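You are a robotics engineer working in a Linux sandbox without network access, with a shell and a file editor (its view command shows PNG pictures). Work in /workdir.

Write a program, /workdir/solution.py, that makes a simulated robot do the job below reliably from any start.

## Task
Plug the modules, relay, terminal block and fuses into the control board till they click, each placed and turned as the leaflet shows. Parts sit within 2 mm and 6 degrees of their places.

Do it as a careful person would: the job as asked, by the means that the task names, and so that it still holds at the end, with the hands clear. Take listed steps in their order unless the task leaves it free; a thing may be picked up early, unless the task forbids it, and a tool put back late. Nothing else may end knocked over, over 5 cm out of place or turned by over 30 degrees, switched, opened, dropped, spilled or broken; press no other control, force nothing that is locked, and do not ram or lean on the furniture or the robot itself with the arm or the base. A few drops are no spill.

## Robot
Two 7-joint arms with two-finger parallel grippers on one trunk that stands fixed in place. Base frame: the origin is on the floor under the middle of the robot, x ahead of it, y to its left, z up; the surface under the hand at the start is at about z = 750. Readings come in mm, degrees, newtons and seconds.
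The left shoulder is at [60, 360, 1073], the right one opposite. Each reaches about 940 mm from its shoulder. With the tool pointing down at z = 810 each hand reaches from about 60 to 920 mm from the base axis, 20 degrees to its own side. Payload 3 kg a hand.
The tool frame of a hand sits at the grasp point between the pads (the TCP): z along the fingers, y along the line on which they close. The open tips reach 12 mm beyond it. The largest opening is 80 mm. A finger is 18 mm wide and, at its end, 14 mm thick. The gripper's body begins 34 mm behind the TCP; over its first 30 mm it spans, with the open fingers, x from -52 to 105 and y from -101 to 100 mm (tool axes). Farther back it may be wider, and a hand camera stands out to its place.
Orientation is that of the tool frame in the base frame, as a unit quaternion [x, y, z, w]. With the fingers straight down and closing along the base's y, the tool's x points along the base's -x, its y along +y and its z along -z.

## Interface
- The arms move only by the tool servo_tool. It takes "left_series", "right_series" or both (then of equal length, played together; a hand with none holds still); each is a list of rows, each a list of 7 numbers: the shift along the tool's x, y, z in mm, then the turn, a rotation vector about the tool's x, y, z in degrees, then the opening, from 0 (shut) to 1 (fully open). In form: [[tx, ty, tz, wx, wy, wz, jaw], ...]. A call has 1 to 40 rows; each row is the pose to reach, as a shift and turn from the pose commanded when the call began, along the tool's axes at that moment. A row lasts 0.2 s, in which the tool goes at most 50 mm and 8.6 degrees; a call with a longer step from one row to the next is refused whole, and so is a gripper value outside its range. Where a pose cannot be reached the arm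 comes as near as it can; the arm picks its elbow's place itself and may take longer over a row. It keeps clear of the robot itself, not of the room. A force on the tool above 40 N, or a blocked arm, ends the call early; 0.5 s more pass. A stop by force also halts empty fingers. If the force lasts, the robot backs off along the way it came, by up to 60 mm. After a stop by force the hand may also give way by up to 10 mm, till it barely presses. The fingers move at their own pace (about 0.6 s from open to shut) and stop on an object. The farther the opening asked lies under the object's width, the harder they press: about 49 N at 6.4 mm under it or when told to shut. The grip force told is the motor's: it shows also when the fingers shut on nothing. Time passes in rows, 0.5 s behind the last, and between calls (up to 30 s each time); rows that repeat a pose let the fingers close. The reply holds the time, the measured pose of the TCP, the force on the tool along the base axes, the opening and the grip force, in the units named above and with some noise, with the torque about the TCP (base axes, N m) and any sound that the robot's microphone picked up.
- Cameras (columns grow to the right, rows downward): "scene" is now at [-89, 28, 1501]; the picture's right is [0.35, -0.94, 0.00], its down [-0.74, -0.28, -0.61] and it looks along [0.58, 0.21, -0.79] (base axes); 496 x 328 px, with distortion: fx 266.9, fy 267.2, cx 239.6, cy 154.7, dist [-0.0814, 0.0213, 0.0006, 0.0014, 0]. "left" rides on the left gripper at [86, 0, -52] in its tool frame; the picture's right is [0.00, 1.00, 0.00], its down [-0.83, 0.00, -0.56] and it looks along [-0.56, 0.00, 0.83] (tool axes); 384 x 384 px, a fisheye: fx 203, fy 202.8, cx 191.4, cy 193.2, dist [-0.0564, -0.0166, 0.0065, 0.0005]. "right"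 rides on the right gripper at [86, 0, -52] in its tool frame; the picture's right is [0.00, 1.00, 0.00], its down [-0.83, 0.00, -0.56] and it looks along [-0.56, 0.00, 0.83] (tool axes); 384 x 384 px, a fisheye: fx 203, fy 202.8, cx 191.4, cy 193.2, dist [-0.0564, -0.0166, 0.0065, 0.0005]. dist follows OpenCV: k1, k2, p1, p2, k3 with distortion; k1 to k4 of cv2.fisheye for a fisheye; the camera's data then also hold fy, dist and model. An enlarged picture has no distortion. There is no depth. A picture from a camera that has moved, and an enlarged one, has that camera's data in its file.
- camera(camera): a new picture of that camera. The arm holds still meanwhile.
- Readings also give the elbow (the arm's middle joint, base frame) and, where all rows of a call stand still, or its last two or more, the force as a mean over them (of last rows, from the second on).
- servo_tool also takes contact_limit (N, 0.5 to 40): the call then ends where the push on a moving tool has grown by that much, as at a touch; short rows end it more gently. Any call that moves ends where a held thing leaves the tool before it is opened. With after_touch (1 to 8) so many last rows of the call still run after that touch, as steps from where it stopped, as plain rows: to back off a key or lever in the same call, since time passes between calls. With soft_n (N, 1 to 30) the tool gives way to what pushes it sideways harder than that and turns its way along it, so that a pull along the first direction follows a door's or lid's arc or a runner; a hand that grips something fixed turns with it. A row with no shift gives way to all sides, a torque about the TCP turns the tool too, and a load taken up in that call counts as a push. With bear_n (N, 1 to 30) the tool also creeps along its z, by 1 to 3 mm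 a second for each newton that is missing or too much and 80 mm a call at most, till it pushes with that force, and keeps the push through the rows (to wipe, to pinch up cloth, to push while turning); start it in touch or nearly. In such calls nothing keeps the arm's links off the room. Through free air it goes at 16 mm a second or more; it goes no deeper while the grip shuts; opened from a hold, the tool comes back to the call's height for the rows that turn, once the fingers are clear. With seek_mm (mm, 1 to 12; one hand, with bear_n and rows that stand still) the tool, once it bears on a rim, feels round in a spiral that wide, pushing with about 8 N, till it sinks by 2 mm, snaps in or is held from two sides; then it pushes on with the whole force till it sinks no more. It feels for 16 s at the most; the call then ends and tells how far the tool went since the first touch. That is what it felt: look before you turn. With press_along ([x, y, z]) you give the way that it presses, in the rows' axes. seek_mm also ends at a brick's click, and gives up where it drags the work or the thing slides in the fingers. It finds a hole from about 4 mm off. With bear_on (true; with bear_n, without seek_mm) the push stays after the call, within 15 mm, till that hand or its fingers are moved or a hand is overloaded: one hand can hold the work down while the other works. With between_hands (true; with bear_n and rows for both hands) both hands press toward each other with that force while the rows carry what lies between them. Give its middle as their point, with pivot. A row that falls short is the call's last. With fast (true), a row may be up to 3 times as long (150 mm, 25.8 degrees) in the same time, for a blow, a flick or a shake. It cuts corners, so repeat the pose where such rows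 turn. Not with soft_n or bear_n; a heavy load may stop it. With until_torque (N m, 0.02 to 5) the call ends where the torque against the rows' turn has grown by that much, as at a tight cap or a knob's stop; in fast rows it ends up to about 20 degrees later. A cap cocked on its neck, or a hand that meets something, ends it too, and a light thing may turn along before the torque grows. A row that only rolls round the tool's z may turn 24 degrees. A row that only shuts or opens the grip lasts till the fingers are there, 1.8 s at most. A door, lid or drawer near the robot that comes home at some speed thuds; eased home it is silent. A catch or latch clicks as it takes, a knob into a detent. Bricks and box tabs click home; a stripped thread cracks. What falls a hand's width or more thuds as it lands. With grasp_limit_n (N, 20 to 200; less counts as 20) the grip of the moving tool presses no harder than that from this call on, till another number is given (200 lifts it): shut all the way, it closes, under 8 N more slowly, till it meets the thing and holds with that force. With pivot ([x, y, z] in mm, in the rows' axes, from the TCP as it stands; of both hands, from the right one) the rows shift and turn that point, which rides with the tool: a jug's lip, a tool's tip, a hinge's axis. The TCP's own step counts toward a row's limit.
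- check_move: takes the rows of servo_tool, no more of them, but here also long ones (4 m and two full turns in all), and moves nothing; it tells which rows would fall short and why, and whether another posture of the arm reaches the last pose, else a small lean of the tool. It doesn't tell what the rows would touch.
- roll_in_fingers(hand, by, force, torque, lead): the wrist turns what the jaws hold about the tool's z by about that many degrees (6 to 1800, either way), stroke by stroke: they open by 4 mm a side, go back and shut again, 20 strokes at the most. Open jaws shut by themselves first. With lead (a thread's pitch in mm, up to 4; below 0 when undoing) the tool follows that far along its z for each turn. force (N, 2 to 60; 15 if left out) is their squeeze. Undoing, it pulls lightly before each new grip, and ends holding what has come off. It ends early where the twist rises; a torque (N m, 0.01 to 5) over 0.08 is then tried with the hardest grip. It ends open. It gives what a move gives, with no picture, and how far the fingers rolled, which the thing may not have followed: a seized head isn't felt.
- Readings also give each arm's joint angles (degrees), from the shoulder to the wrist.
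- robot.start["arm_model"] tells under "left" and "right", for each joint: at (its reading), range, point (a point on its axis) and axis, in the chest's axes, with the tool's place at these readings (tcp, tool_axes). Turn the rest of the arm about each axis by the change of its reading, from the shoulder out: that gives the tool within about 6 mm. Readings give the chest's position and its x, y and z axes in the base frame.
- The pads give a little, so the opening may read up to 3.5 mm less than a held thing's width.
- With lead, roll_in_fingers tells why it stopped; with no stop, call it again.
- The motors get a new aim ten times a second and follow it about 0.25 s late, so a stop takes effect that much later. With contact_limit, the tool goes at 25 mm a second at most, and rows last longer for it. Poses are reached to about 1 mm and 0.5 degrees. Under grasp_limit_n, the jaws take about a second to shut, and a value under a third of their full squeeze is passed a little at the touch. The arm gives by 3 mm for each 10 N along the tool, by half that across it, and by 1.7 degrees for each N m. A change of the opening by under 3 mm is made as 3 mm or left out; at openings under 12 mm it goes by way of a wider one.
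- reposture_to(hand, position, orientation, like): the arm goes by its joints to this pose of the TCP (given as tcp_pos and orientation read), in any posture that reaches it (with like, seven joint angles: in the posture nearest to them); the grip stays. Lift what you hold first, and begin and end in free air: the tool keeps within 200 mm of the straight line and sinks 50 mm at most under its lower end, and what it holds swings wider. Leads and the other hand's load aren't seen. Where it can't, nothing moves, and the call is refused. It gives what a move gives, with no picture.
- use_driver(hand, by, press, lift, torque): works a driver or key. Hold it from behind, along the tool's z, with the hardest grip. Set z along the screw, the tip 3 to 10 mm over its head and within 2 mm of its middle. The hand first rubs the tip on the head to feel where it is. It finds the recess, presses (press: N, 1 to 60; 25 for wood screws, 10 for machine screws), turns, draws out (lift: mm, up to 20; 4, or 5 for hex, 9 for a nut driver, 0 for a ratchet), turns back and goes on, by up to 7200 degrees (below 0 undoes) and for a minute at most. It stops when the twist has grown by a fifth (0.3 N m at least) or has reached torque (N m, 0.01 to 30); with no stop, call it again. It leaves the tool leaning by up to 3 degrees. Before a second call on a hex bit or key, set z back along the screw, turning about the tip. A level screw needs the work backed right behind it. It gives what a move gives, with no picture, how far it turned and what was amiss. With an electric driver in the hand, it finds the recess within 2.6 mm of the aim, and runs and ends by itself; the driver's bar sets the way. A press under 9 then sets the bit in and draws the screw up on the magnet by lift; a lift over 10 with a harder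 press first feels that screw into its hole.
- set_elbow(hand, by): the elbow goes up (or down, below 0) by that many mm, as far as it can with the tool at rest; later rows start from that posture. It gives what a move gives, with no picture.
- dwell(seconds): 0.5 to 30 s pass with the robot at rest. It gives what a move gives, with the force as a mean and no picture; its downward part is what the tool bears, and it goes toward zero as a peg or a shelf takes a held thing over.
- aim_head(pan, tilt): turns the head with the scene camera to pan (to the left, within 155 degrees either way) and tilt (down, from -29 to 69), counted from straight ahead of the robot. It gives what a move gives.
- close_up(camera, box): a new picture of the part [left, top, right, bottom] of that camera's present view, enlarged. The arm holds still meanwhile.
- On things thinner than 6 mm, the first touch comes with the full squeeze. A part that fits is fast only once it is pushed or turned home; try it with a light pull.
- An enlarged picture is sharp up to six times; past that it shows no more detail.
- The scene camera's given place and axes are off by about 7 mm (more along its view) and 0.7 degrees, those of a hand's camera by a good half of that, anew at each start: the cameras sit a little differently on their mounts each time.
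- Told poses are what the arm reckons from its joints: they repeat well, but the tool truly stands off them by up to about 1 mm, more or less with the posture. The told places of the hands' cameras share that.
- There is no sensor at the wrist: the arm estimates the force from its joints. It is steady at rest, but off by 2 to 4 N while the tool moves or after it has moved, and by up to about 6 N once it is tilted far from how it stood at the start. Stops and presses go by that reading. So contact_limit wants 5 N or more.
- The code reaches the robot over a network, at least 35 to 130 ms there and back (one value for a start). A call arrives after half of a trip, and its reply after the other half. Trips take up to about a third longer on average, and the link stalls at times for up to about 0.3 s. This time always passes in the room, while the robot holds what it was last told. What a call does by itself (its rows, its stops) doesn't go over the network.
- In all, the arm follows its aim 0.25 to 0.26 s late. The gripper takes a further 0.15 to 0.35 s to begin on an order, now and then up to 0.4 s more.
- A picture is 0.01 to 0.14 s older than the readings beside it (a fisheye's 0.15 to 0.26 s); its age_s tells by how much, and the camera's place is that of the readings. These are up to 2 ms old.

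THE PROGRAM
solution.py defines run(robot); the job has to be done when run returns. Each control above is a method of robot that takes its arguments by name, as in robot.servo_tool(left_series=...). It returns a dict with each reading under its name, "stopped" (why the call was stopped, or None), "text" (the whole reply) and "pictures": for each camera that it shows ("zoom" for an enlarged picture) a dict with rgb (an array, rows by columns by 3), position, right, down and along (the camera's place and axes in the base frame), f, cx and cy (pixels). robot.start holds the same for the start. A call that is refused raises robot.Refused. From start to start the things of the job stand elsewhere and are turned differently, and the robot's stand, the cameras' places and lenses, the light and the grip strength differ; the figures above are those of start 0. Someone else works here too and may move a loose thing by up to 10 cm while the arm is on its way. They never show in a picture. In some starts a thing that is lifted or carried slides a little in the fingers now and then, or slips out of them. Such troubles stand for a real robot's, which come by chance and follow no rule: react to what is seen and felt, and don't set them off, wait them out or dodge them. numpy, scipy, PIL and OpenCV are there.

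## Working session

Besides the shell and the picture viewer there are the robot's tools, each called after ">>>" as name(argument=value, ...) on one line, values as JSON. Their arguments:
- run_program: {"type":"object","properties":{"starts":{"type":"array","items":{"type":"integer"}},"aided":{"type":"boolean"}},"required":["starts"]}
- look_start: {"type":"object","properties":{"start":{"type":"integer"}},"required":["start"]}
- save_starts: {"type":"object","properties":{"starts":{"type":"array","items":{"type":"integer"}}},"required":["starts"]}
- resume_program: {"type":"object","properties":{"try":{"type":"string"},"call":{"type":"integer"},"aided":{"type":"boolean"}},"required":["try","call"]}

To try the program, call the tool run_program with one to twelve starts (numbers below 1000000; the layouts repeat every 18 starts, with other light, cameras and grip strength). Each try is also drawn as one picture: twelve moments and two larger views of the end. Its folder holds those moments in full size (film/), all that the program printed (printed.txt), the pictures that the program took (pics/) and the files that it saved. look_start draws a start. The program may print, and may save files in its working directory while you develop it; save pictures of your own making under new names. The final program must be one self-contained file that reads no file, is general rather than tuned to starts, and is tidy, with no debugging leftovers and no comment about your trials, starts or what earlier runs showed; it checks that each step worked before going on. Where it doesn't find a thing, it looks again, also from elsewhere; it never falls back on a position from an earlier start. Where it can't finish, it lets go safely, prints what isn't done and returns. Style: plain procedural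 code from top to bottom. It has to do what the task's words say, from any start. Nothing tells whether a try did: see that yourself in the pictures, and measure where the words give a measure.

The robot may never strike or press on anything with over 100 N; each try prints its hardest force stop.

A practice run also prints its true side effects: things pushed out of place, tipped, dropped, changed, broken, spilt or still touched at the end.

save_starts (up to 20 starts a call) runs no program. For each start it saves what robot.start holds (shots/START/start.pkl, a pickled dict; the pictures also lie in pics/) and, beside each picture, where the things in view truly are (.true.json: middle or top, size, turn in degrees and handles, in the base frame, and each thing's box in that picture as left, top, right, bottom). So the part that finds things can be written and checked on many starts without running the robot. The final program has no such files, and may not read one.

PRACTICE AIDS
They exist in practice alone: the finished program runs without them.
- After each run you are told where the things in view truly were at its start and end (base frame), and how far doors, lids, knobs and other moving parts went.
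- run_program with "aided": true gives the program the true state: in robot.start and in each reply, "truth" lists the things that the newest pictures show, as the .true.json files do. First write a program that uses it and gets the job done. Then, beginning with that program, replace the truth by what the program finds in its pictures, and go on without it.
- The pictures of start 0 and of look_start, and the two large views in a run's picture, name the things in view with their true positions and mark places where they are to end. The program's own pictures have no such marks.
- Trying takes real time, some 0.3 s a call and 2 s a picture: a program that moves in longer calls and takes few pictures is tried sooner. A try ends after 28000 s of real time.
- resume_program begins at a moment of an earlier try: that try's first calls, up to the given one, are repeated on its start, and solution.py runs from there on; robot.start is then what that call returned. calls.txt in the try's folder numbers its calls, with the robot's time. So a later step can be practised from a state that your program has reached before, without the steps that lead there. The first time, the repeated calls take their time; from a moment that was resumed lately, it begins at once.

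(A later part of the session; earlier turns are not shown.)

```bash
cd /workdir && cat src/10_head.py src/20_models.py src/30_vision.py
```

```text
import itertools

import cv2
import numpy as np
from scipy.optimize import least_squares
from scipy.spatial.transform import Rotation

EX, EY, EZ = np.eye(3)


def unit(v):
    return v / np.linalg.norm(v, axis=-1, keepdims=True)


def frame(turn=(0, 0, 0), shift=(0, 0, 0)):
    """A 4 x 4 pose from a rotation vector in degrees and a shift in mm."""
    pose = np.eye(4)
    pose[:3, :3] = Rotation.from_rotvec(np.array(turn, float), degrees=True).as_matrix()
    pose[:3, 3] = shift
    return pose


def posed(axes, place):
    """A pose from its x, y and z axes and its origin."""
    return frame(Rotation.from_matrix(np.array(axes, float).T).as_rotvec(degrees=True), place)


def turn_of(pose):
    return Rotation.from_matrix(pose[:3, :3]).as_rotvec(degrees=True)


def inverse(pose):
    return np.linalg.inv(pose)


def carry(pose, points):
    return np.asarray(points, float) @ pose[:3, :3].T + pose[:3, 3]


def nudged(pose, step):
    """The pose shifted by step[:3] and turned about its own origin by step[3:], both in outer axes."""
    new = frame(step[3:]) @ pose
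    new[:3, 3] = pose[:3, 3] + step[:3]
    return new


def apart(a, b):
    """The step that nudges pose b into pose a."""
    return np.r_[a[:3, 3] - b[:3, 3], turn_of(a @ inverse(b))]


def close(a, b, mm, degrees):
    step = apart(a, b)
    return np.linalg.norm(step[:3]) < mm and np.linalg.norm(step[3:]) < degrees
# Each stuff's red, green and blue when the mat is in balance, and how far its hue, saturation and log brightness stray.
COLOURS = {
    'mat': (66, 89, 109, 0.010, 0.025, 0.60), 'black': (44, 41, 38, 0.020, 0.030, 0.45),
    'steel': (165, 158, 145, 0.015, 0.025, 0.45), 'cream': (186, 172, 140, 0.012, 0.022, 0.45),
    'wood': (169, 138, 90, 0.015, 0.030, 0.50), 'gold': (155, 124, 62, 0.015, 0.070, 0.55),
    'red': (150, 42, 36, 0.040, 0.130, 0.60), 'orange': (195, 112, 44, 0.016, 0.060, 0.60),
    'green': (50, 128, 62, 0.030, 0.080, 0.65), 'purple': (85, 47, 116, 0.025, 0.065, 0.70),
    'blue': (52, 93, 170, 0.012, 0.070, 0.55), 'navy': (55, 80, 130, 0.012, 0.065, 0.50),
}
STUFF = {name: k for k, name in enumerate(COLOURS)}
BACKGROUND = STUFF['mat']
PITCH = 2.54


def misfit_table():
    """For every colour, in steps of 4, how badly it suits each stuff, from 0 to 4."""
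    colours = np.stack(np.meshgrid(*[np.arange(3, 257, 4.0)] * 3, indexing='ij'), -1)
    total, white, costs = colours.sum(-1), np.array([0.345, 0.336, 0.319]), []
    for name, (*like, hue, saturation, light) in COLOURS.items():
        tint = np.array(like) / sum(like) - white
        off = colours / total[..., None] - white - tint
        along = off @ unit(tint)
        cost = ((off ** 2).sum(-1) - along ** 2) / (hue + 2 / total) ** 2 + along ** 2 / (saturation + 3 / total) ** 2
        costs.append(np.minimum(0.5 * cost + 0.5 * (np.log(total / sum(like)) / light) ** 2, 2.5 if name == 'mat' else 4))
    return np.stack(costs, -1).astype(np.float32)


def make_model(blocks, spacing):
    """A model from blocks (stuff, middle, size, bevel), with points along the blocks' edges."""
    points, runs, faces, owner = [], [], [], []
    for n, (_, middle, size, bevel) in enumerate(blocks):
        half = np.array(size) / 2
        for k, si, sj in itertools.product(range(3), (-1, 1), (-1, 1)):
            run, a, b = np.eye(3)[k], si * np.eye(3)[k - 1], sj * np.eye(3)[k - 2]
            corner = middle + (a + b) * half
            lines = [(corner - b * bevel, a, unit(a + b)), (corner - a * bevel, b, unit(a + b))]
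            count = int(2 * (half[k] - bevel) / spacing)
            for start, one, other in lines if bevel else [(corner, a, b)]:
                for t in (2 * np.arange(count) + 1 - count) / max(count, 1):
                    points.append(start + run * t * (half[k] - bevel))
                    runs.append(run)
                    faces.append((one, other))
                    owner.append(n)
    middles, sizes = (np.array([block[k] for block in blocks], float) for k in (1, 2))
    low, high = middles - sizes / 2, middles + sizes / 2
    return dict(points=np.array(points), runs=np.array(runs), faces=np.array(faces), owner=np.array(owner),
                low=low, high=high, middle=(low.min(0) + high.max(0)) / 2,
                radius=np.linalg.norm(high.max(0) - low.min(0)) / 2,
                stuff=np.array([STUFF[block[0]] for block in blocks]))


def bounds(model):
    return model['low'].min(0), model['high'].max(0)


def hand_boxes(gap, margin=0.0):
    """The fingers, the gripper's body and its camera as boxes in the tool frame."""
    boxes = [((-21, -104, -100), (21, 104, -34)), ((-52, -16, -88), (-20, 16, -46))]
    for side in (-1, 1):
        for wide, inner, outer, back, front in ((9, 0, 14, -7, 12), (10, 8, 20, -15, -7), (11, 9, 28, -34, -15)):
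            ys = sorted((side * (gap / 2 + inner), side * (gap / 2 + outer)))
            boxes.append(((-wide, ys[0], back), (wide, ys[1], front)))
    boxes = np.array(boxes, float)
    return boxes[:, 0] - margin, boxes[:, 1] + margin


def board_blocks():
    """The control board: x to its right, y to its back, z up from the middle of its top face."""
    sockets = [('black', (-46, -21 + y), (40.6, 5.25)) for y in (-7.62, 7.62)]
    for x in (-57, -19, 19, 57):
        sockets += [('red', (x - 6.35, 30), (5.25, 22.8)), ('black', (x + 6.35, 30), (5.25, 22.8))]
    sockets += [('cream', (19, -6), (24.05, 10.05)), ('cream', (19, -36), (24.05, 10.05)),
                ('cream', (51.9, -6), (5.25, 12.65)), ('cream', (64.1, -6), (5.25, 7.55)),
                ('green', (58, -38), (24.45, 12.05))]
    return ([(stuff, (*middle, SOCKET_TOP / 2), (*size, SOCKET_TOP), 0) for stuff, middle, size in sockets]
            + [('black', (0, 0, -0.8), (170, 110, 1.6), 0), ('wood', (0, 0, -13.5), (200, 124, 9), 0)])


def holder_blocks():
    """The loose parts holder, from the middle of its underside."""
    cups = [((-26, 26), (21.2, 14), (14, 7)), ((26, 26), (28.1, 14), (21, 7)), ((-26, -26), (22.6, 7.5), (15.5, 1.5)),
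            ((26, -26), (22.6, 7.5), (15.5, 1.5))]
    return ([('steel', (0, 0, 2.4), (96, 104, 4.8), 0)] + [('steel', (*at, 9), (*size, 8.5), 0) for at, size, _ in cups]
            + [('black', (*at, 13.25), (*hole, 0.1), 0) for at, _, hole in cups])


def pin_row(x, count, top, along_x=False):
    places = [(x, y) for y in (np.arange(count) - (count - 1) / 2) * PITCH]
    return [('gold', (*place[::-1 if along_x else 1], (top - 6) / 2), (0.64, 0.64, top + 6), 0) for place in places]


# A part's frame has the board's axes when it is plugged in, and its origin where it then meets its socket.
def processor_blocks():
    return ([('navy', (0, 0, 3.35), (44.9, 18.2, 1.6), 0), ('steel', (-17, 0, 7.35), (14.1, 12.1, 6.4), 0.6),
             ('black', (5, 0, 4.75), (10, 10, 1.2), 0), ('steel', (16.5, 0, 5.15), (5, 6, 2), 0.4)]
            + [('black', (0, y, 1.27), (38.1, 2.54, 2.54), 0) for y in (-7.62, 7.62)]
            + pin_row(-7.62, 15, 4.95, True) + pin_row(7.62, 15, 4.95, True))


def driver_blocks(stuff):
    return ([(stuff, (0, 0, 3.35), (15.24, 20.32, 1.6), 0), (stuff, (0, 2.2, 5.5), (11, 14.1, 2.75), 0),
             ('red', (-6.35, 0, 1.27), (2.54, 20.32, 2.54), 0), ('black', (6.35, 0, 1.27), (2.54, 20.32, 2.54), 0),
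             ('steel', (0, -7.4, 5.2), (3, 3, 2.1), 0.4)]
            + [(stuff, (x, 2.2, 11.5), (1, 14.1, 9.2), 0) for x in (-5, -2.5, 0, 2.5, 5)]
            + pin_row(-6.35, 8, 4.95) + pin_row(6.35, 8, 4.95))


def relay_blocks():
    return ([('orange', (0, 0, 7.7), (19, 15.5, 15.4), 0.6), ('black', (-6.8, 0, 15.4), (3, 13, 0.1), 0)]
            + pin_row(-6.1, 4, 0) + pin_row(6.1, 2, 0))


def terminal_blocks():
    ways = np.arange(-3, 4, 2) * PITCH
    return ([('green', (0, 0, 6.25), (21, 13.3, 12.5), 0.6), ('green', (0, 0, -3.3), (20, 7.9, 8.6), 0.6)]
            + [('steel', (x, -1.9, 12.5), (2.9, 2.9, 0.2), 0) for x in ways]
            + [('black', (x, -6.65, 5), (3, 0.2, 3), 0) for x in ways])


def fuse_blocks(stuff):
    return ([(stuff, (0, 0, 5.8), (18.3, 4.5, 11.6), 0.5), (stuff, (0, 0, 11.55), (19.1, 5.4, 1.9), 0.4)]
            + [('steel', (x, 0, -3.25), (5.2, 0.65, 6.5), 0) for x in (-4.62, 4.62)])


MISFITS = misfit_table()
SOCKET_TOP = 8.45
BOARD_HEIGHT = 17.0
HOLDER = make_model(holder_blocks(), 1.5)
BOARD = make_model(board_blocks(), 1.5)
MODELS = {name: make_model(blocks, 0.7) for name, blocks in {
    'processor': processor_blocks(), 'purple driver': driver_blocks('purple'), 'green driver': driver_blocks('green'),
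    'relay': relay_blocks(), 'terminal block': terminal_blocks(), 'red fuse': fuse_blocks('red'),
    'blue fuse': fuse_blocks('blue')}.items()}
# The leaflet's steps: each part with its socket on the board.
STEPS = [('processor', -46, -21), ('purple driver', -57, 30), ('purple driver', -19, 30), ('purple driver', 19, 30),
         ('green driver', 57, 30), ('relay', 58, -6), ('terminal block', 58, -38), ('red fuse', 19, -6),
         ('blue fuse', 19, -36)]
INNER_WEIGHT = 0.3


def project(view, points):
    local = carry(view['inward'], points)
    if 'dist' not in view:
        return local[..., :2] / np.maximum(local[..., 2:], 1.0) * view['f'] + view['centre']
    off = np.linalg.norm(local[..., :2], axis=-1, keepdims=True) + 1e-9
    angle = np.arctan2(off, local[..., 2:])
    return local[..., :2] / off * angle * np.polyval([*view['dist'][::-1], 1], angle ** 2) * view['f'] + view['centre']


def rays(view, pixels):
    flat = (np.asarray(pixels, float) - view['centre']) / view['f']
    return unit(np.concatenate([flat, np.ones(flat.shape[:-1] + (1,))], -1) @ view['pose'][:3, :3].T)


def placed(view, pose):
    return dict(view, pose=pose, inward=inverse(pose))


def cast(eye, ways, low, high):
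    """Distance along each ray to each axis-parallel box, infinite where it misses."""
    slow = (1 / np.where(np.abs(ways) < 1e-7, 1e-7, ways)).astype(np.float32)
    near, far = np.float32(0), np.float32(np.inf)
    for k in range(3):
        a = slow[:, k, None] * (low[:, k] - eye[k]).astype(np.float32)
        b = slow[:, k, None] * (high[:, k] - eye[k]).astype(np.float32)
        near, far = np.maximum(near, np.minimum(a, b)), np.minimum(far, np.maximum(a, b))
    return np.where(far > near, near, np.inf)


def screen_distance(view, ways):
    """How far each ray gets before it meets something known to stand in the view."""
    reach = np.full(len(ways), np.inf)
    for pose, low, high in view['screens']:
        eye = carry(inverse(pose), view['pose'][:3, 3])
        reach = np.minimum(reach, cast(eye, ways @ pose[:3, :3], low, high).min(1))
    return reach


def stuff_along(model, pose, view, ways):
    """The model's stuff that each ray meets first, or BACKGROUND, and the distance to it."""
    eye = carry(inverse(pose), view['pose'][:3, 3])
    reach = cast(eye, ways @ pose[:3, :3], model['low'], model['high'])
    first = reach.min(1)
    return np.where(np.isfinite(first), model['stuff'][reach.argmin(1)], BACKGROUND), first


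def misfit(colours, stuff):
    index = np.clip(colours / 4, 0, 63).astype(int)
    return MISFITS[index[..., 0], index[..., 1], index[..., 2], stuff]


def sample(view, pixels):
    grid = pixels.astype(np.float32)
    return cv2.remap(view['image'], grid[..., 0], grid[..., 1], cv2.INTER_LINEAR, borderMode=cv2.BORDER_REPLICATE)


def inside(view, pixels, margin=3):
    return ((pixels > margin) & (pixels < np.array(view['image'].shape[1::-1]) - 1 - margin)).all(-1)


def seen_edges(model, pose, view):
    """The model's edge points that the view should show: pixel, outward normal, stuff on both sides, and
    how each moves along its normal when the pose is nudged."""
    camera = view['pose'][:3, 3]
    eye = carry(inverse(pose), camera)
    toward = eye - model['points']
    facing = (np.einsum('nk,nfk->nf', toward, model['faces']) > 0).sum(1)
    world = carry(pose, model['points'])
    pixels = project(view, world)
    pick = np.nonzero((facing > 0) & inside(view, pixels))[0]
    length = np.linalg.norm(toward[pick], axis=1)
    reach = cast(eye, -toward[pick] / length[:, None], model['low'], model['high'])
    reach[np.arange(len(pick)), model['owner'][pick]] = np.inf
    clear = np.minimum(reach.min(1, initial=np.inf), screen_distance(view, unit(world[pick] - camera)))
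    pick = pick[clear > length - 0.1]
    world, pixels = world[pick], pixels[pick]
    along = unit(project(view, world + 0.1 * model['runs'][pick] @ pose[:3, :3].T) - pixels + 1e-9)
    normal = along[:, ::-1] * [1, -1]
    outward = project(view, world + 0.1 * model['faces'][pick].sum(1) @ pose[:3, :3].T) - pixels
    normal *= np.where((outward * normal).sum(1) < 0, -1, 1)[:, None]
    slope = np.stack([((project(view, world + 0.1 * e) - pixels) * normal).sum(1) * 10 for e in (EX, EY, EZ)], 1)
    own = model['stuff'][model['owner'][pick]]
    beyond = stuff_along(model, pose, view, rays(view, pixels + 1.5 * normal))[0]
    outline = facing[pick] == 1
    return dict(pick=pick, pixels=pixels, normal=normal, own=own, beyond=np.where(outline, beyond, own),
                outline=outline, slope=np.c_[slope, np.radians(np.cross(world - pose[:3, 3], slope))])


def edge_profiles(view, edges, steps):
    tangent = edges['normal'][:, ::-1] * [1, -1]
    line = edges['pixels'][:, None] + edges['normal'][:, None] * steps[:, None]
    return sum(sample(view, line + k * tangent[:, None]) for k in (-1.5, 0, 1.5)) / 3


def border_strength(view, edges, steps):
    """Along each edge point's normal, how much each place looks like the border between its two stuffs (0 to 1)."""
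    colours = edge_profiles(view, edges, steps)
    lean = np.clip(misfit(colours, edges['beyond'][:, None]) - misfit(colours, edges['own'][:, None]), -1.5, 1.5)
    kernel = np.array([[1, 1, 1, 0, -1, -1, -1]], np.float32) / 9
    return np.maximum(cv2.filter2D(lean.astype(np.float32), -1, kernel, borderType=cv2.BORDER_REPLICATE), 0)


def best_peaks(strength, steps, reach):
    """For each row the offset and height of its best peak, near ones preferred."""
    middle = strength[:, 1:-1]
    peaks = (middle >= strength[:, 2:]) & (middle > strength[:, :-2]) & (np.abs(steps[1:-1]) <= reach)
    peaks &= (strength[:, 2:] > 0) & (strength[:, :-2] > 0)
    worth = np.where(peaks, np.sqrt(middle) * np.exp(-0.5 * (steps[1:-1] / reach) ** 2), 0)
    rows, k = np.arange(len(worth)), worth.argmax(1) + 1
    a, b, c = strength[rows, k - 1], strength[rows, k], strength[rows, k + 1]
    offset = steps[k] + (steps[1] - steps[0]) * np.clip(0.5 * (a - c) / np.minimum(a - 2 * b + c, -1e-6), -1, 1)
    return offset, np.where(worth.max(1) > 0, b, 0)


def edge_offsets(model, pose, view, reach, sharp):
    """Finds the model's edges within reach (mm) of where the pose puts them: by colour, or by contrast if sharp.
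    Gives the edges, their offsets in pixels, their weights and the reach in pixels."""
    edges = seen_edges(model, pose, view)
    usable = ((edges['own'] != edges['beyond']) | sharp) & ((edges['own'] != STUFF['gold']) | (reach < PITCH / 3))
    edges = {key: value[usable] for key, value in edges.items()}
    reach = max(reach * view['f'] / np.linalg.norm(pose[:3, 3] - view['pose'][:3, 3]), 1.5)
    if not len(edges['pick']):
        return edges, np.zeros(0), np.zeros(0), reach
    if sharp:
        steps = np.arange(-reach - 2, reach + 2.1, 0.5)
        colours = edge_profiles(view, edges, steps)
        contrast = np.linalg.norm(colours[:, 2:] - colours[:, :-2], axis=2)
        rise = cv2.filter2D(misfit(colours, edges['own'][:, None]), -1, np.array([[-1, -1, -1, 0, 1, 1, 1]]) / 3)
        contrast[(rise[:, 1:-1] < -0.4) & (edges['own'] != edges['beyond'])[:, None]] = 0
        offset, height = best_peaks(contrast, steps[1:-1], reach)
        weight = np.clip((height - 3) / 12, 0, 1) * np.where(edges['outline'], 1, INNER_WEIGHT)
    else:
        stride = max(reach / 10, 0.7)
        steps = np.arange(-reach - 4 * stride, reach + 4.1 * stride, stride)
        offset, weight = best_peaks(border_strength(view, edges, steps), steps, reach)
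    return edges, offset, weight, reach


def align(model, pose, views, reaches, sharp=False, doubt=None, prior=None):
    """Moves the pose till the model's edges lie on those of the views. doubt is the 6 x 6 covariance of the prior
    pose. Gives the pose, the share of edges that agree and the information that the views hold about the pose."""
    stiff = np.linalg.inv(np.diag([20.0] * 3 + [30.0] * 3) ** 2 if doubt is None else doubt)
    prior = pose if prior is None else prior
    agreed, known = 0.0, np.zeros((6, 6))
    for reach in reaches:
        found = [edge_offsets(model, pose, view, reach, sharp) for view in views]
        slope = np.concatenate([f[0]['slope'] / f[3] for f in found])
        offset = np.concatenate([f[1] / f[3] for f in found])
        weight = np.concatenate([f[2] for f in found])
        if weight.sum() < 5:
            return pose, 0.0, np.zeros((6, 6))
        step = np.zeros(6)
        for width in (1.0, 0.6, 0.4, 0.3, 0.25):
            trust = weight / (1 + ((offset - slope @ step) / width) ** 2) ** 2
            known = slope.T * trust @ slope
            step = np.linalg.solve(known + stiff, slope.T @ (trust * offset) + stiff @ apart(prior, pose))
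        pose = nudged(pose, step)
        counted = np.concatenate([(f[0]['own'] != f[0]['beyond']) | (f[0]['own'] == BACKGROUND) for f in found])
        agreed = ((weight > 0.2) & (np.abs(offset - slope @ step) < 0.5))[counted].sum() / max(counted.sum(), 1)
    return pose, agreed, known
```

```bash
cd /workdir && cat src/35_search.py src/40_robot.py src/42_arm.py src/43_space.py
```

```text
COMMON = [STUFF[name] for name in ('black', 'steel', 'cream', 'wood')]


def grid_round(view, point, radius, count):
    """A square grid of places that faces the camera and covers a ball round the point, and its mesh in mm."""
    ticks = np.linspace(-radius, radius, count)
    offset = point - view['pose'][:3, 3]
    across = unit(np.cross(view['pose'][:3, 1], offset))
    return point + ticks[None, :, None] * across + ticks[:, None, None] * np.cross(unit(offset), across), ticks[1] - ticks[0]


def patch_of(view, places, mesh):
    """What the view shows toward a grid of places: for each ray how much better each stuff explains its colour than
    what would lie there anyway."""
    pixels = project(view, places)
    ways = unit(places - view['pose'][:3, 3]).reshape(-1, 3)
    colours, seen = sample(view, pixels).reshape(-1, 3), inside(view, pixels, 0).ravel()
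    costs = misfit(colours, slice(None))
    plain = np.minimum(costs[:, BACKGROUND], costs[:, COMMON].min(1) + 0.7)
    for model, pose in view['backdrop']:
        plain = np.minimum(plain, costs[np.arange(len(costs)), stuff_along(model, pose, view, ways)[0]])
    gain = np.clip(plain[:, None] - costs, -2, 2) * seen[:, None]
    gain[:, BACKGROUND] = 0
    return dict(view=view, places=places, mesh=mesh, ways=ways, gain=gain,
                screened=np.where(seen, screen_distance(view, ways), 0))


def evidence(model, pose, patches):
    """How well colours and edges bear the pose out: summed in square mm a view, and as a mean from -2 to 3."""
    total, area = 0.0, 1e-9
    for patch in patches:
        stuff, distance = stuff_along(model, pose, patch['view'], patch['ways'])
        hit = np.nonzero(distance < patch['screened'])[0]
        edges, _, weight, _ = edge_offsets(model, pose, patch['view'], 0.5, True)
        support = (weight / np.where(edges['outline'], 1, INNER_WEIGHT)).sum() / max(len(weight), 1)
        total += (patch['gain'][hit, stuff[hit]] + support).sum() * patch['mesh'] ** 2
        area += len(hit) * patch['mesh'] ** 2
    return total / len(patches), total / area


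def nearest_point(eyes, ways, guess, pull):
    """The point nearest to all the rays, drawn lightly toward the guess."""
    across = np.eye(3) - ways[:, :, None] * ways[:, None, :]
    return np.linalg.solve(across.sum(0) + pull * np.eye(3), np.einsum('nij,nj->i', across, eyes) + pull * guess)


def slid(model, turn, point, patches):
    """The model in that turn, slid from the point to where the coarse patches show it best, and its score."""
    pose = nudged(turn, np.r_[point - carry(turn, model['middle']), 0, 0, 0])
    score, eyes, ways = 0.0, [], []
    for patch in patches:
        places, count = patch['places'], len(patch['places'])
        drawn = stuff_along(model, pose, patch['view'], patch['ways'])[0].reshape(count, count)
        gain = np.pad(patch['gain'].reshape(count, count, -1), ((7, 7), (7, 7), (0, 0)))
        match = sum(cv2.matchTemplate(gain[..., k].copy(), (drawn == k).astype(np.float32), cv2.TM_CCORR)
                    for k in set(model['stuff']))
        row, column = np.array(np.unravel_index(match.argmax(), match.shape)) - 7
        eyes.append(patch['view']['pose'][:3, 3])
        ways.append(point + row * (places[1, 0] - places[0, 0]) + column * (places[0, 1] - places[0, 0]) - eyes[-1])
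        score += match.max() * patch['mesh'] ** 2
    return score, nudged(pose, np.r_[nearest_point(np.array(eyes), unit(np.array(ways)), point, 0.01) - point, 0, 0, 0])


def distinct(scored, count, degrees):
    """The best few of the scored poses that differ from one another in their turn."""
    kept = []
    for _, pose in sorted(scored, key=lambda item: -item[0]):
        if len(kept) < count and all(np.linalg.norm(apart(pose, other)[3:]) > degrees for other in kept):
            kept.append(pose)
    return kept


def rough_poses(model, point, views):
    """The likeliest ways in which the part may lie or lean near the point."""
    patches = [patch_of(view, *grid_round(view, point, model['radius'] + 4, 44)) for view in views]
    for patch in patches:
        patch['gain'][patch['screened'] < np.linalg.norm(point - patch['view']['pose'][:3, 3])] = 0
    sides = [(0, 0, 0), (180, 0, 0), (90, 0, 0), (-90, 0, 0), (0, 90, 0), (0, -90, 0)]
    lying = [slid(model, frame((0, 0, heading)) @ frame(side), point, patches)
             for side in sides for heading in range(0, 360, 15)]
    leaning = [slid(model, frame(lean) @ pose, point, patches) for pose in distinct(lying, 16, 25)
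               for lean in ((30, 0, 0), (-30, 0, 0), (0, 30, 0), (0, -30, 0))]
    return distinct(lying, 7, 35) + distinct(leaning, 3, 35)


def twins(model, pose):
    """The pose turned by half turns about the part's own axes, which leave its outline much the same."""
    middle = frame(shift=(model['middle'] * EZ))
    return [pose @ middle @ frame(180 * axis) @ inverse(middle) for axis in (EX, EY)] + [pose @ frame((0, 0, 180))]


def settled(model, pose, views, reaches=(3, 2.5, 2, 1.5, 1.2, 1)):
    return align(model, align(model, pose, views, reaches)[0], views, (0.8, 0.6, 0.4), sharp=True)[0]


def dressed(view, things):
    """The view with known things in it, which hide what is behind them and account for their own colours."""
    return dict(view, backdrop=things, screens=view['screens'] + [(pose, m['low'], m['high']) for m, pose in things])


def best_pose(model, point, views, known=()):
    """The pose near the point that suits the views best, with its summed and its mean evidence."""
    patches = [patch_of(view, *grid_round(view, point, model['radius'] + 10, 150)) for view in views]
    poses = [settled(model, pose, views) for pose in [*known, *rough_poses(model, point, views)]]
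    best = max(poses, key=lambda pose: evidence(model, pose, patches))
    best = max([best] + [settled(model, twin, views) for twin in twins(model, best)[:2]],
               key=lambda pose: evidence(model, pose, patches))
    best = max([best, twins(model, best)[2]], key=lambda pose: evidence(model, pose, patches))
    return best, *evidence(model, best, patches)
OTHER = {'left': 'right', 'right': 'left'}
live = {}
site = dict(loose=[], plugged=[], holders=[])
hands = {'left': dict(side=1, jaw=80.0), 'right': dict(side=-1, jaw=80.0)}


def act(control, **arguments):
    """Calls a control of the robot and keeps its readings."""
    live['now'] = getattr(live['robot'], control)(**arguments)
    live['clicked'] = live.get('clicked') or 'snap' in live['now'].get('heard', '')
    return live['now']


def tool(hand):
    pose = frame(shift=live['now'][hand + '_tcp_pos'])
    pose[:3, :3] = Rotation.from_quat(live['now'][hand + '_orientation']).as_matrix()
    return pose


def gap(hand):
    return live['now'][hand + '_finger_gap']


def downward(heading, place=(0, 0, 0), lean=(0, 0, 0)):
    """The tool pointing down at a heading, then leaned by a rotation vector."""
    return frame(lean, place) @ frame((0, 0, heading)) @ frame((0, 180, 0))


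def lean_and_heading(hand, pose):
    """The arguments of downward for a pose, with the heading counted within the wrist's range."""
    axis = np.cross(-EZ, pose[:3, 2])
    lean = unit(axis + 1e-12) * np.degrees(np.arctan2(np.linalg.norm(axis), -pose[2, 2]))
    closing = (frame(-lean) @ pose)[:3, 1]
    reach = pose[:3, 3] - 200 * pose[:3, 2] - hands[hand]['shoulder']
    middle = np.degrees(np.arctan2(reach[1], reach[0])) - 45 * hands[hand]['side']
    return np.r_[lean, (np.degrees(np.arctan2(-closing[0], closing[1])) - middle + 180) % 360 - 180 + middle]


def between(hand, start, end, stride=35.0):
    """The poses on the direct way from start to end, a row's step apart."""
    a, b = (np.r_[pose[:3, 3], lean_and_heading(hand, pose)] for pose in (start, end))
    count = int(max(np.linalg.norm((b - a)[:3]) / stride, np.linalg.norm((b - a)[3:]) * 5 / stride)) + 1
    return [downward(c[6], c[:3], c[3:6]) for c in np.linspace(a, b, count + 1)[1:]]


def rows_for(hand, poses):
    back = inverse(tool(hand))
    return [[*map(float, (back @ pose)[:3, 3]), *map(float, turn_of(back @ pose)), hands[hand]['jaw'] / 80]
            for pose in poses]


def glide(hand, target, stride=35.0, **options):
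    """Goes straight to the target and comes to rest; tells whether it got there."""
    for _ in range(6):
        poses = between(hand, tool(hand), target, stride)
        reply = act('servo_tool', **{hand + '_series': rows_for(hand, (poses + [target])[:20])}, **options)
        if reply['stopped'] or len(poses) < 20:
            break
    miss = apart(target, tool(hand))
    return not reply['stopped'] and np.linalg.norm(miss[:3]) < 5 and np.linalg.norm(miss[3:]) < 3


def set_jaw(hand, opening, **options):
    hands[hand]['jaw'] = opening
    act('servo_tool', **{hand + '_series': [[0, 0, 0, 0, 0, 0, opening / 80]] * 3}, **options)


def told_camera(picture):
    return posed([picture['right'], picture['down'], picture['along']], picture['position'])


def camera(hand):
    return tool(hand) @ hands[hand]['mount'] @ hands[hand]['fix']


def view_of(hand, picture):
    """A picture of that hand's camera with its true pose, its white balance and the hands that stand in it."""
    told, other = told_camera(picture), OTHER[hand]
    at = told @ inverse(hands[hand]['mount'])
    view = dict(image=picture['rgb'].astype(np.float32) * hands[hand]['gain'], f=picture['f'], tool=at, backdrop=[],
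                centre=np.array([picture['cx'], picture['cy']]),
                screens=[(at, *hand_boxes(gap(hand), 0.5)), (tool(other), *hand_boxes(gap(other), 1.5))])
    if picture.get('model') == 'fisheye':
        view['dist'] = picture['dist']
    return placed(view, told @ hands[hand]['fix'])


def look(hand, point, radius):
    """An enlarged view from that hand's camera of a ball round the point."""
    whole = placed(view_of(hand, hands[hand]['lens']), camera(hand))
    half = int(np.clip(whole['f'] * np.arctan2(radius, np.linalg.norm(point - whole['pose'][:3, 3])), 32, 140))
    left, top = np.clip(project(whole, point) - half, 0, np.array(whole['image'].shape[1::-1]) - 2 * half).astype(int)
    box = [int(edge) for edge in (left, top, left + 2 * half, top + 2 * half)]
    return view_of(hand, live['robot'].close_up(camera=hand, box=box)['pictures']['zoom'])


def glance(hand):
    return view_of(hand, live['robot'].camera(camera=hand)['pictures'][hand])


def set_up(robot):
    live.update(robot=robot, now=robot.start)
    for hand, kit in hands.items():
        lens = robot.start['pictures'][hand]
        kit.update(lens=lens, mount=inverse(tool(hand)) @ told_camera(lens), fix=np.eye(4), gain=np.ones(3, np.float32))
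        model = robot.start['arm_model'][hand]
        chest = posed(robot.start['chest axes'], robot.start['chest position'])
        kit.update(model=model, chest=chest, tip=posed(model['tool_axes'], model['tcp']),
                   shoulder=carry(chest, model['point'][0]))
def links_at(hand, angles):
    """The points and axes of the arm's joints at these angles, and the tool's pose."""
    model = hands[hand]['model']
    pose, points, axes = hands[hand]['chest'], [], []
    for at, point, axis, angle in zip(model['at'], np.array(model['point']), unit(np.array(model['axis'])), angles):
        points.append(carry(pose, point))
        axes.append(pose[:3, :3] @ axis)
        joint = np.eye(4)
        joint[:3, :3] = cv2.Rodrigues(axis * np.radians(angle - at))[0]
        joint[:3, 3] = point - joint[:3, :3] @ point
        pose = pose @ joint
    return np.array(points), np.array(axes), pose @ hands[hand]['tip']


def posture_for(hand, pose, swivel):
    """The joint angles, with the third at swivel, that reach the pose well within their ranges, or None."""
    side, free = hands[hand]['side'], [0, 1, 3, 4, 5, 6]
    reach = pose[:3, 3] - 200 * pose[:3, 2] - hands[hand]['shoulder']
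    bearing = np.degrees(np.arctan2(reach[1], reach[0]))
    angles = np.array([-side * bearing - 0.8 * swivel, 15, swivel, 125, 0, 50,
                       side * (lean_and_heading(hand, pose)[3] - bearing)])
    for _ in range(25):
        points, axes, at = links_at(hand, angles)
        miss = apart(pose, at)
        if np.abs(miss).max() < 0.05:
            low, high = np.array(hands[hand]['model']['range']).T
            return angles if (np.minimum(angles - low, high - angles) > 4).all() and angles[3] > 42 else None
        slope = np.c_[np.radians(np.cross(axes, at[:3, 3] - points)), axes][free].T
        step = np.linalg.solve(slope.T @ slope + 0.01 * np.eye(6), slope.T @ miss)
        angles[free] += step * min(1, 25 / np.abs(step).max())
    return None


def swing_to(hand, angles):
    """Moves the arm by its joints into the posture; tells whether it got there."""
    pose = links_at(hand, angles)[2]
    reply = act('reposture_to', hand=hand, position=pose[:3, 3].tolist(), like=angles.tolist(),
                orientation=Rotation.from_matrix(pose[:3, :3]).as_quat().tolist())
    return not reply['stopped'] and np.linalg.norm(apart(pose, tool(hand))) < 8
REACH = 800


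def solids(pose, low, high, margin):
    """Boxes in a pose's frame, as rows of middle, axes, half sizes and the margin to keep round them."""
    low, high = np.atleast_2d(np.array(low, float), np.array(high, float))
    return np.c_[carry(pose, (low + high) / 2), np.tile(pose[:3, :3].T.ravel(), (len(low), 1)), (high - low) / 2,
                 np.broadcast_to(margin, len(low))]


def rod(a, b, radius):
    run = unit(b - a)
    across = unit(np.cross(run, (0.3, 0.5, 0.8)))
    return np.r_[(a + b) / 2, run, across, np.cross(run, across), np.linalg.norm(b - a) / 2, 0, 0, radius]


def clearance(ours, theirs):
    """The least gap between two sets of solids, by separating axes, up to 30 mm; below 0 where they meet."""
    sizes = [np.linalg.norm(rows[:, 12:15], axis=1) + rows[:, 15] for rows in (ours, theirs)]
    i, j = np.nonzero(np.linalg.norm(ours[:, None, :3] - theirs[:, :3], axis=2) < sizes[0][:, None] + sizes[1] + 30)
    a, b = ours[i], theirs[j]
    own, other, offset = a[:, 3:12].reshape(-1, 3, 3), b[:, 3:12].reshape(-1, 3, 3), (b - a)[:, None, :3]
    lines = unit(np.hstack([own, other, np.cross(own[:, :, None], other[:, None]).reshape(-1, 9, 3), offset]) + 1e-9)
    spans = np.hstack([own * a[:, 12:15, None], other * b[:, 12:15, None]])
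    gaps = np.abs((lines * offset).sum(2)) - np.abs(lines @ spans.transpose(0, 2, 1)).sum(2)
    return (gaps.max(1) - a[:, 15] - b[:, 15]).min(initial=30)


def hand_solids(pose, opening):
    low, high = hand_boxes(opening)
    wrist = [((20, -14, -100), (80, 14, -62)), ((78, -20, -88), (110, 20, -44)), ((-95, -32, -155), (50, 32, -100))]
    return np.vstack([solids(pose, low, high, np.where(high[:, 2] > -34, 0, 3)),
                      solids(pose, *np.array(wrist).transpose(1, 0, 2), 3)])


def arm_solids(hand, points, axes, pose):
    """The arm's links from the shoulder to the flange as rounded rods."""
    shoulder, elbow, wrist, down = points[0], points[3], points[5], pose[:3, 2]
    upper, flange = 0.2 * shoulder + 0.8 * points[2], pose[:3, 3] - 207 * down
    fore, bulge = wrist + 280 * hands[hand]['side'] * axes[4], -82 * hands[hand]['side'] * axes[5]
    return np.array([rod(shoulder, upper, 62), rod(upper, elbow, 62), rod(elbow - 60 * axes[3], elbow + 60 * axes[3], 64),
                     rod(elbow, fore, 62), rod(fore, (fore + wrist) / 2, 60), rod(wrist, wrist + bulge, 56),
                     rod((2 * fore + wrist) / 3 + bulge / 2, wrist + bulge, 50), rod(wrist, flange, 52),
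                     rod(flange - 45 * down, flange + 75 * down, 50)])


def limb(hand, angles):
    """The whole arm with its hand and whatever the fingers may hold."""
    links = links_at(hand, angles)
    return np.vstack([arm_solids(hand, *links), hand_solids(links[2], gap(hand)),
                      solids(links[2], (-23, -10, 0), (23, 10, 26), 0)])


def widened(rows, margin):
    return rows + margin * np.eye(16)[15]


def standing(but=None):
    """The table, the wall on its left, the clutter on its right, the leaning leaflet and the things on the mat."""
    back, left, _, right = site['borders']
    things = [(part['model'], part['pose']) for part in site['loose'] + site['plugged'] if part is not but]
    return np.vstack([solids(site['mat'], (-900, -900, -200), (900, 900, 0), 0.3),
                      solids(left, (-1500, 35, -800), (1500, 400, 1500), 6),
                      solids(right, (-900, 130, 0), (900, 900, 185), 0),
                      solids(back @ frame((-26, 0, 0)), (-900, 0, -100), (900, 400, 900), 7)]
                     + [solids(pose, model['low'], model['high'], 1) for model, pose in fixtures()]
                     + [solids(pose, *bounds(model), 1) for model, pose in things])


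def fixtures():
    return [(BOARD, site['board'])] + [(HOLDER, pose) for pose in site['holders']]


def joints(hand):
    return np.array(live['now'][hand + '_joint angles'])


def posture_through(hand, poses, opening, room):
    """A posture for the first of the poses from which the hand can go through the others clear of the room."""
    far = max(np.linalg.norm(pose[:3, 3] - 200 * pose[:3, 2] - hands[hand]['shoulder']) for pose in poses) > REACH
    if far or any(clearance(hand_solids(pose, opening), room) < 0 for pose in poses[::-1]):
        return None
    best = (10, None)
    for swivel in (0, -20, 20, -40, 40):
        ends = [posture_for(hand, pose, swivel) for pose in (poses[0], poses[-1])]
        if ends[0] is None or ends[1] is None:
            continue
        spare = min(clearance(arm_solids(hand, *links_at(hand, angles)), room) for angles in ends)
        best = max(best, (spare, ends[0]), key=lambda item: item[0])
        if spare > 25:
            break
    return best[1]


def way_clear(hand, start, end, room):
    count = int(np.abs(end - start).max() / 3) + 3
    spare = [clearance(limb(hand, angles), room) for angles in np.linspace(start, end, count)]
    return min(spare) > min(10, spare[0] - 1, spare[-1] - 1)


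def eased(hand, angles, toward):
    """The posture with the tool drawn a little way toward a point in the open."""
    pose = links_at(hand, angles)[2]
    way = toward - pose[:3, 3]
    return posture_for(hand, nudged(pose, np.r_[way * min(1, 110 / (np.linalg.norm(way) + 1)), 0, 0, 0]), angles[2])


def travel(hand, goal):
    """Takes the arm to a posture by a way that is clear of everything known; tells whether it got there."""
    if goal is None:
        return False
    room = np.vstack([standing(), widened(limb(OTHER[hand], joints(OTHER[hand])), 10)])
    start, middle = joints(hand), open_air(hand)
    out, hub, into = eased(hand, start, middle), posture_for(hand, downward(0, middle), 0), eased(hand, goal, middle)
    for route in ([], [into], [out], [out, into], [hub], [out, hub], [hub, into], [out, hub, into]):
        stops = [start, *route, goal]
        if any(stop is None for stop in stops) or not all(way_clear(hand, a, b, room) for a, b in zip(stops, stops[1:])):
            continue
        try:
            return all(swing_to(hand, stop) for stop in stops[1:])
        except live['robot'].Refused:
            if np.abs(joints(hand) - start).max() > 3:
                return False
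    return False


def open_air(hand):
    """A point with room all round, over that hand's side of the mat."""
    point = carry(site['mat'], (0 if hand == 'left' else 230, -90, 230))
    return np.r_[np.clip(point[0], 420, 520), point[1:]]


def go_to(hand, pose):
    there = np.linalg.norm(apart(pose, tool(hand))) < 5
    return there or travel(hand, posture_through(hand, [pose], gap(hand), standing()))


def park(hand):
    """Takes the hand out of the other one's way."""
    aside = carry(site['mat'], (-120, 0, 480) if hand == 'left' else (580, 0, 360))
    parked = go_to(hand, downward(0, (400, *aside[1:])))
    if parked:
        hands[hand]['parked'] = joints(hand)
    return parked
```

```bash
cd /workdir && cat src/45_calib.py src/50_room.py src/55_survey.py
```

```text
FINGER_LINES = [((8.8, 9.41, -4.3), (8.8, 9.41, 7)), ((8.8, 14.27, -4.3), (8.8, 14.27, 7)),
                ((7.7, 8.12, -5.32), (-7.7, 8.12, -5.32)), ((-8.8, 8.66, -6.32), (-10.2, 14.6, -17.32)),
                ((8.8, 16.28, -6.32), (10.2, 23.0, -18.32)), ((8.8, 8.66, -6.32), (10.2, 14.6, -17.32)),
                ((7.8, 10.5, 10.93), (7.8, 12.5, 10.93)), ((7.8, 2, 10.93), (7.8, 9, 10.93)),
                ((-8.8, 2, -5.32), (-8.8, 7.5, -5.32)), ((8.8, 1.5, -5.32), (8.8, 7.5, -5.32))]


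def finger_model(opening):
    """The lines of both fingers that the hand's own camera sees, in the tool frame."""
    ends = np.concatenate([(np.array(FINGER_LINES) + [0, opening / 2, 0]) * [1, side, 1] for side in (-1, 1)])
    points = np.concatenate([np.linspace(a, b, 14) for a, b in ends])
    runs = np.repeat(unit(ends[:, 1] - ends[:, 0]), 14, axis=0)
    return dict(points=points, runs=runs, faces=np.tile([EX, -EX + 0.1 * EY + 0.1 * EZ], (len(points), 1, 1)),
                owner=np.zeros(len(points), int), low=np.zeros((1, 3)), high=np.zeros((1, 3)),
                stuff=np.array([BACKGROUND]))


def contrast_at(model, pose, view, shifts, blur):
    """For each shift of the pose, the mean contrast across the model's edges."""
    edges = seen_edges(model, pose, view)
    grey = cv2.GaussianBlur(np.log(view['image'].sum(2) + 30), (0, 0), blur)
    slopes = dict(view, image=np.dstack([cv2.Sobel(grey, -1, 1, 0), cv2.Sobel(grey, -1, 0, 1)]) * blur)
    pixels = project(view, carry(pose, model['points'][edges['pick']]) + shifts[:, None])
    across = np.abs((sample(slopes, pixels) * edges['normal']).sum(-1))
    return (np.sqrt(across) * inside(view, pixels)).mean(1)


def fit_fingers(views, opening):
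    """Where the views show the fingers to be, and the share of their edges that agree."""
    model, pose = finger_model(opening), views[0]['tool']
    ahead = unit(pose[:3, 3] - views[0]['pose'][:3, 3])
    axes = np.array([pose[:3, 1], np.cross(ahead, pose[:3, 1]), ahead])
    for spans, blur in (((8, 12, 14), 4.0), ((1.5, 1.5, 3), 1.5)):
        shifts = np.array(list(itertools.product(*(np.linspace(-span, span, 25) for span in spans)))) @ axes
        score = sum(contrast_at(model, pose, view, shifts, blur) for view in views)
        pose = nudged(pose, np.r_[shifts[score.argmax()], 0, 0, 0])
    doubt = np.diag([5.0] * 3 + [0.5] * 3) ** 2
    return align(model, pose, views, (0.8, 0.6, 0.5, 0.3, 0.25), sharp=True, doubt=doubt)[:2]


def calibrate(hand):
    """Finds how the camera truly sits on the hand from its own fingers; tells whether that worked."""
    views = [dict(look(hand, carry(tool(hand), (0, side * (gap(hand) / 2 + 10), -4)), 26), screens=[]) for side in (-1, 1)]
    seen, agreed = fit_fingers(views, gap(hand))
    if agreed > 0.6:
        hands[hand]['fix'] = inverse(hands[hand]['mount']) @ inverse(seen) @ views[0]['pose']
    return agreed > 0.6
def mat_gain(colours):
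    """The gains that give the mat, which most of these colours show, its proper colour."""
    proper, gain = np.array(COLOURS['mat'][:3]), np.ones(3)
    for tolerance in (0.08, 0.05, 0.03):
        balanced = colours * gain + 1
        like = np.linalg.norm(balanced / balanced.sum(1, keepdims=True) - proper / proper.sum(), axis=1) < tolerance
        if like.sum() > 50:
            gain = proper / np.median(colours[like], axis=0)
    return gain.astype(np.float32)


def floor_grid(pose, xs, ys):
    """The points of a grid in the pose's x-y plane, rows along y and columns along x."""
    return carry(pose, np.dstack([*np.meshgrid(xs, ys), np.zeros((len(ys), len(xs)))]))


def flat_search(model, view, height, middle, span, mesh, headings):
    """The level pose at that height, within span of the middle, where the view best shows the model on the mat."""
    ticks, size = np.arange(-span, span + 1, mesh), int(model['radius'] / mesh) + 4
    places = floor_grid(frame(shift=(*middle[:2], height)), ticks, ticks)
    pixels = project(view, places)
    costs = misfit(sample(view, pixels)[:, :, None], np.arange(len(STUFF))).astype(np.float32)
    costs[~inside(view, pixels)] = 1.5
    own = floor_grid(np.eye(4), *[np.arange(-size, size + 1) * mesh] * 2)
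    best = (np.inf, None)
    for heading in headings:
        local = carry(frame((0, 0, -heading)), own)
        over = ((local[:, :, None, :2] > model['low'][:, :2]) & (local[:, :, None, :2] < model['high'][:, :2])).all(-1)
        drawn = np.where(over.any(-1), model['stuff'][np.where(over, model['high'][:, 2], -99).argmax(-1)], BACKGROUND)
        near = (np.abs(local - model['middle'])[..., :2] < model['high'][:, :2].max(0) + 16).all(-1)
        masks = {k: ((drawn == k) & near).astype(np.float32) for k in set(drawn.flat)}
        cost = sum(cv2.matchTemplate(costs[..., k].copy(), mask / np.sqrt(mask.sum()), cv2.TM_CCORR)
                   for k, mask in masks.items()) / sum(np.sqrt(mask.sum()) for mask in masks.values())
        row, column = np.unravel_index(cost.argmin(), cost.shape)
        if cost.min() < best[0]:
            best = (cost.min(), frame((0, 0, heading), places[row + size, column + size]))
    return best[1], best[0]


def mat_border(view, middle, heading, along, reach):
    """The straight border of the mat that lies that way from the middle: a pose on it with its y axis outward."""
    steps, best = np.arange(*reach, 2.0), (-1, None)
    for angle in range(heading - 26, heading + 27, 1):
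        pose = middle @ frame((0, 0, angle))
        on_mat = mat_likeness(view, floor_grid(pose, np.arange(*along, 4.0), steps)).mean(1)
        drop = np.convolve(on_mat, [-1] * 4 + [1] * 4, 'valid') / 4
        if drop.max() > best[0]:
            best = (drop.max(), pose @ frame(shift=(0, steps[drop.argmax() + 4] - 1, 0)))
    return best[1], best[0]


def mat_likeness(view, places):
    colours = sample(view, project(view, places))
    return np.clip((colours[..., 2] - colours[..., 0]) / (colours.sum(-1) + 20) / 0.12, 0, 1)


def balance(view, middle):
    """White-balances the view on the mat round that point and gives the gains used."""
    ticks = np.arange(-200, 200, 4.0)
    gain = mat_gain(sample(view, project(view, floor_grid(frame(shift=middle), ticks, ticks))).reshape(-1, 3))
    view['image'] *= gain
    return gain


def measure_site(view, board):
    """Notes the board and the mat's borders: back (the leaflet's foot), left, front and right."""
    mat = frame((0, 0, turn_of(board)[2]), board[:3, 3] - BOARD_HEIGHT * EZ)
    sides = ((0, (-200, 200), (66, 220)), (90, (-170, 60), (150, 350)), (180, (-200, 200), (100, 300)),
             (270, (-60, 170), (150, 350)))
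    site.update(board=board, mat=mat, borders=[mat_border(view, mat, *side)[0] for side in sides])


def find_board():
    view = view_of('left', hands['left']['lens'])
    hands['left']['gain'] = balance(view, (550, 340, 752))
    board, cost = flat_search(BOARD, view, 770, (600, 340), 400, 4, range(0, 360, 5))
    measure_site(view, board)
CREDIBLE = 0.5


def station(x, y, z, heading=0, lean=0):
    """A pose for looking down from that place over the mat, but not too near the robot."""
    point = carry(site['mat'], (x, y, z))
    return downward(heading, (max(point[0], 400), *point[1:]), (0, lean, 0))


def bodies(parts):
    return [(part['model'], part['pose']) for part in parts]


def middle_of(part):
    return carry(part['pose'], part['model']['middle'])


def seat_of(step):
    return site['board'] @ frame(shift=(*STEPS[step][1:], SOCKET_TOP))


def seat_for(part):
    """The pose in which the part is to end: in the first empty socket for its kind."""
    return seat_of([name for name, _, _ in STEPS].index(part['name'], len(site['plugged'])))


def fit_fixture(model, pose, views, mm):
    """Where the views show the board or the holder, known to within mm, and the share of its edges that agree."""
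    doubt = np.diag([mm, mm, mm / 2, 0.5, 0.5, mm / 2]) ** 2
    rough = align(model, pose, views, [reach for reach in (8, 6, 5, 4, 3, 2, 1.5) if reach <= mm], doubt=doubt)[0]
    return align(model, rough, views, (1.5, 1, 0.7), True, doubt, pose)[:2]


def board_seen():
    """Where the left hand's camera sees the board from here, or None."""
    view = dressed(look('left', site['board'][:3, 3], 110), bodies(site['plugged']))
    pose, agreed = fit_fixture(BOARD, site['board'], [view], 10)
    return pose if agreed > 0.5 else None


def moved(view, shift):
    return dict(placed(view, shift @ view['pose']), screens=[(shift @ pose, *box) for pose, *box in view['screens']])


def find_holder(view):
    heading, middle = int(turn_of(site['mat'])[2]), carry(site['mat'], (120, 0, 0))
    pose, cost = flat_search(HOLDER, view, middle[2] + 5, middle, 280, 3, range(heading - 45, heading + 45, 3))
    pose = fit_fixture(HOLDER, nudged(pose, -5 * np.eye(6)[2]), [view], 5)[0]
    site['holders'] = [frame((0, 0, turn_of(pose)[2]), (*pose[:2, 3], middle[2]))] if cost < 1.5 else []
    return cost


def spots_in(view):
    """The places on the table where the view shows a part's colour, each with its strength and stuff."""
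    places = floor_grid(site['mat'] @ frame(shift=(0, 0, 8)), np.arange(-280, 340, 2.0), np.arange(-220, 200, 2.0))
    patch = patch_of(dict(view, backdrop=fixtures() + bodies(site['plugged'])), places, 2.0)
    back, _, front, _ = (carry(inverse(border), places)[..., 1] for border in site['borders'])
    usable = (patch['screened'].reshape(back.shape) > 1000) & (back < -4) & (front < 16)
    least = np.where((np.abs(carry(inverse(site['mat']), places)[..., :2]) < (90, 70)).all(-1), 1.0, 0.5)
    spots = []
    for stuff in {model['stuff'][0] for model in MODELS.values()}:
        strength = cv2.GaussianBlur(np.maximum(patch['gain'][:, stuff].reshape(back.shape), 0) * usable, (0, 0), 2)
        peaks = (strength > least) & (strength == cv2.dilate(strength, np.ones((11, 11))))
        spots += [dict(power=power, point=at, stuff=stuff, views=[]) for power, at in zip(strength[peaks], places[peaks])]
    return spots


def overlapping(a, b):
    """Whether the two are sightings of one thing."""
    local = [carry(inverse(one['pose']), middle_of(other)) for one, other in ((a, b), (b, a))]
    return any(((point > part['model']['low'].min(0) - 2) & (point < part['model']['high'].max(0) + 2)).all()
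               for point, part in zip(local, (a, b)))


def parts_at(spots):
    """The parts that the spots' views show, the clearest first, and no more of a kind than are left to plug in."""
    wanted, fits, parts = [name for name, _, _ in STEPS[len(site['plugged']):]], [], []
    for spot, name in itertools.product(spots, set(wanted)):
        model = MODELS[name]
        if spot['views'] and model['stuff'][0] == spot['stuff']:
            known = [part['pose'] for part in site['loose']
                     if part['name'] == name and np.linalg.norm(middle_of(part) - spot['point']) < 25]
            pose, total, mean = best_pose(model, spot['point'], spot['views'], known)
            fits.append(dict(name=name, model=model, pose=pose, total=total, mean=mean))
    for part in sorted(fits, key=lambda part: -part['total']):
        if part['mean'] > CREDIBLE and part['name'] in wanted and not any(overlapping(part, other) for other in parts):
            wanted.remove(part['name'])
            parts.append(part)
    live['fits'] = fits
    return parts


def survey(stations):
    """Looks over the mat from the stations, and notes the holder and the loose parts."""
    wholes, seen, spots = [], [], []
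    for pose in stations:
        if go_to('left', pose):
            wholes.append(glance('left'))
    if wholes:
        live['holder'] = find_holder(wholes[-1])
    for spot in sorted((spot for view in wholes for spot in spots_in(view)), key=lambda spot: -spot['power']):
        if all(spot['stuff'] != other['stuff'] or np.linalg.norm(spot['point'] - other['point']) > 14 for other in spots):
            spots.append(spot)
    for pose in stations[::-1]:
        board = board_seen() if go_to('left', pose) else None
        for spot in spots if board is not None else []:
            view = moved(look('left', spot['point'], 42 if spot['stuff'] == STUFF['navy'] else 30), site['board'] @ inverse(board))
            way = unit(spot['point'] - view['pose'][:3, 3])
            if inside(view, project(view, spot['point']), 25) and np.isinf(screen_distance(view, way[None])[0]):
                spot['views'].append(dressed(view, fixtures() + bodies(site['plugged'])))
    site['loose'] = parts_at(spots)


def get_bearings():
    """Calibrates both hands' cameras and measures the board and the mat; tells whether that worked."""
    park('right')
    if not any(go_to('left', station(x, -60, 150, 0, 25)) and calibrate('left') for x in (0, -50, 50)):
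        return False
    for x in (0, 60, -60):
        board = board_seen() if go_to('left', station(x, -20, 180)) else None
        if board is not None:
            measure_site(glance('left'), frame((0, 0, turn_of(board)[2]), board[:3, 3]))
            break
    else:
        return False
    park('left')
    for place in ((190, -100, 130, 0, 25), (190, -70, 130, 180, -25), (230, -120, 130, 0, 25), (150, -80, 160, 180, -25)):
        if go_to('right', station(*place)):
            hands['right']['gain'] *= balance(glance('right'), carry(site['mat'], (60, -60, 0)))
            if calibrate('right'):
                return park('right')
    return False
```

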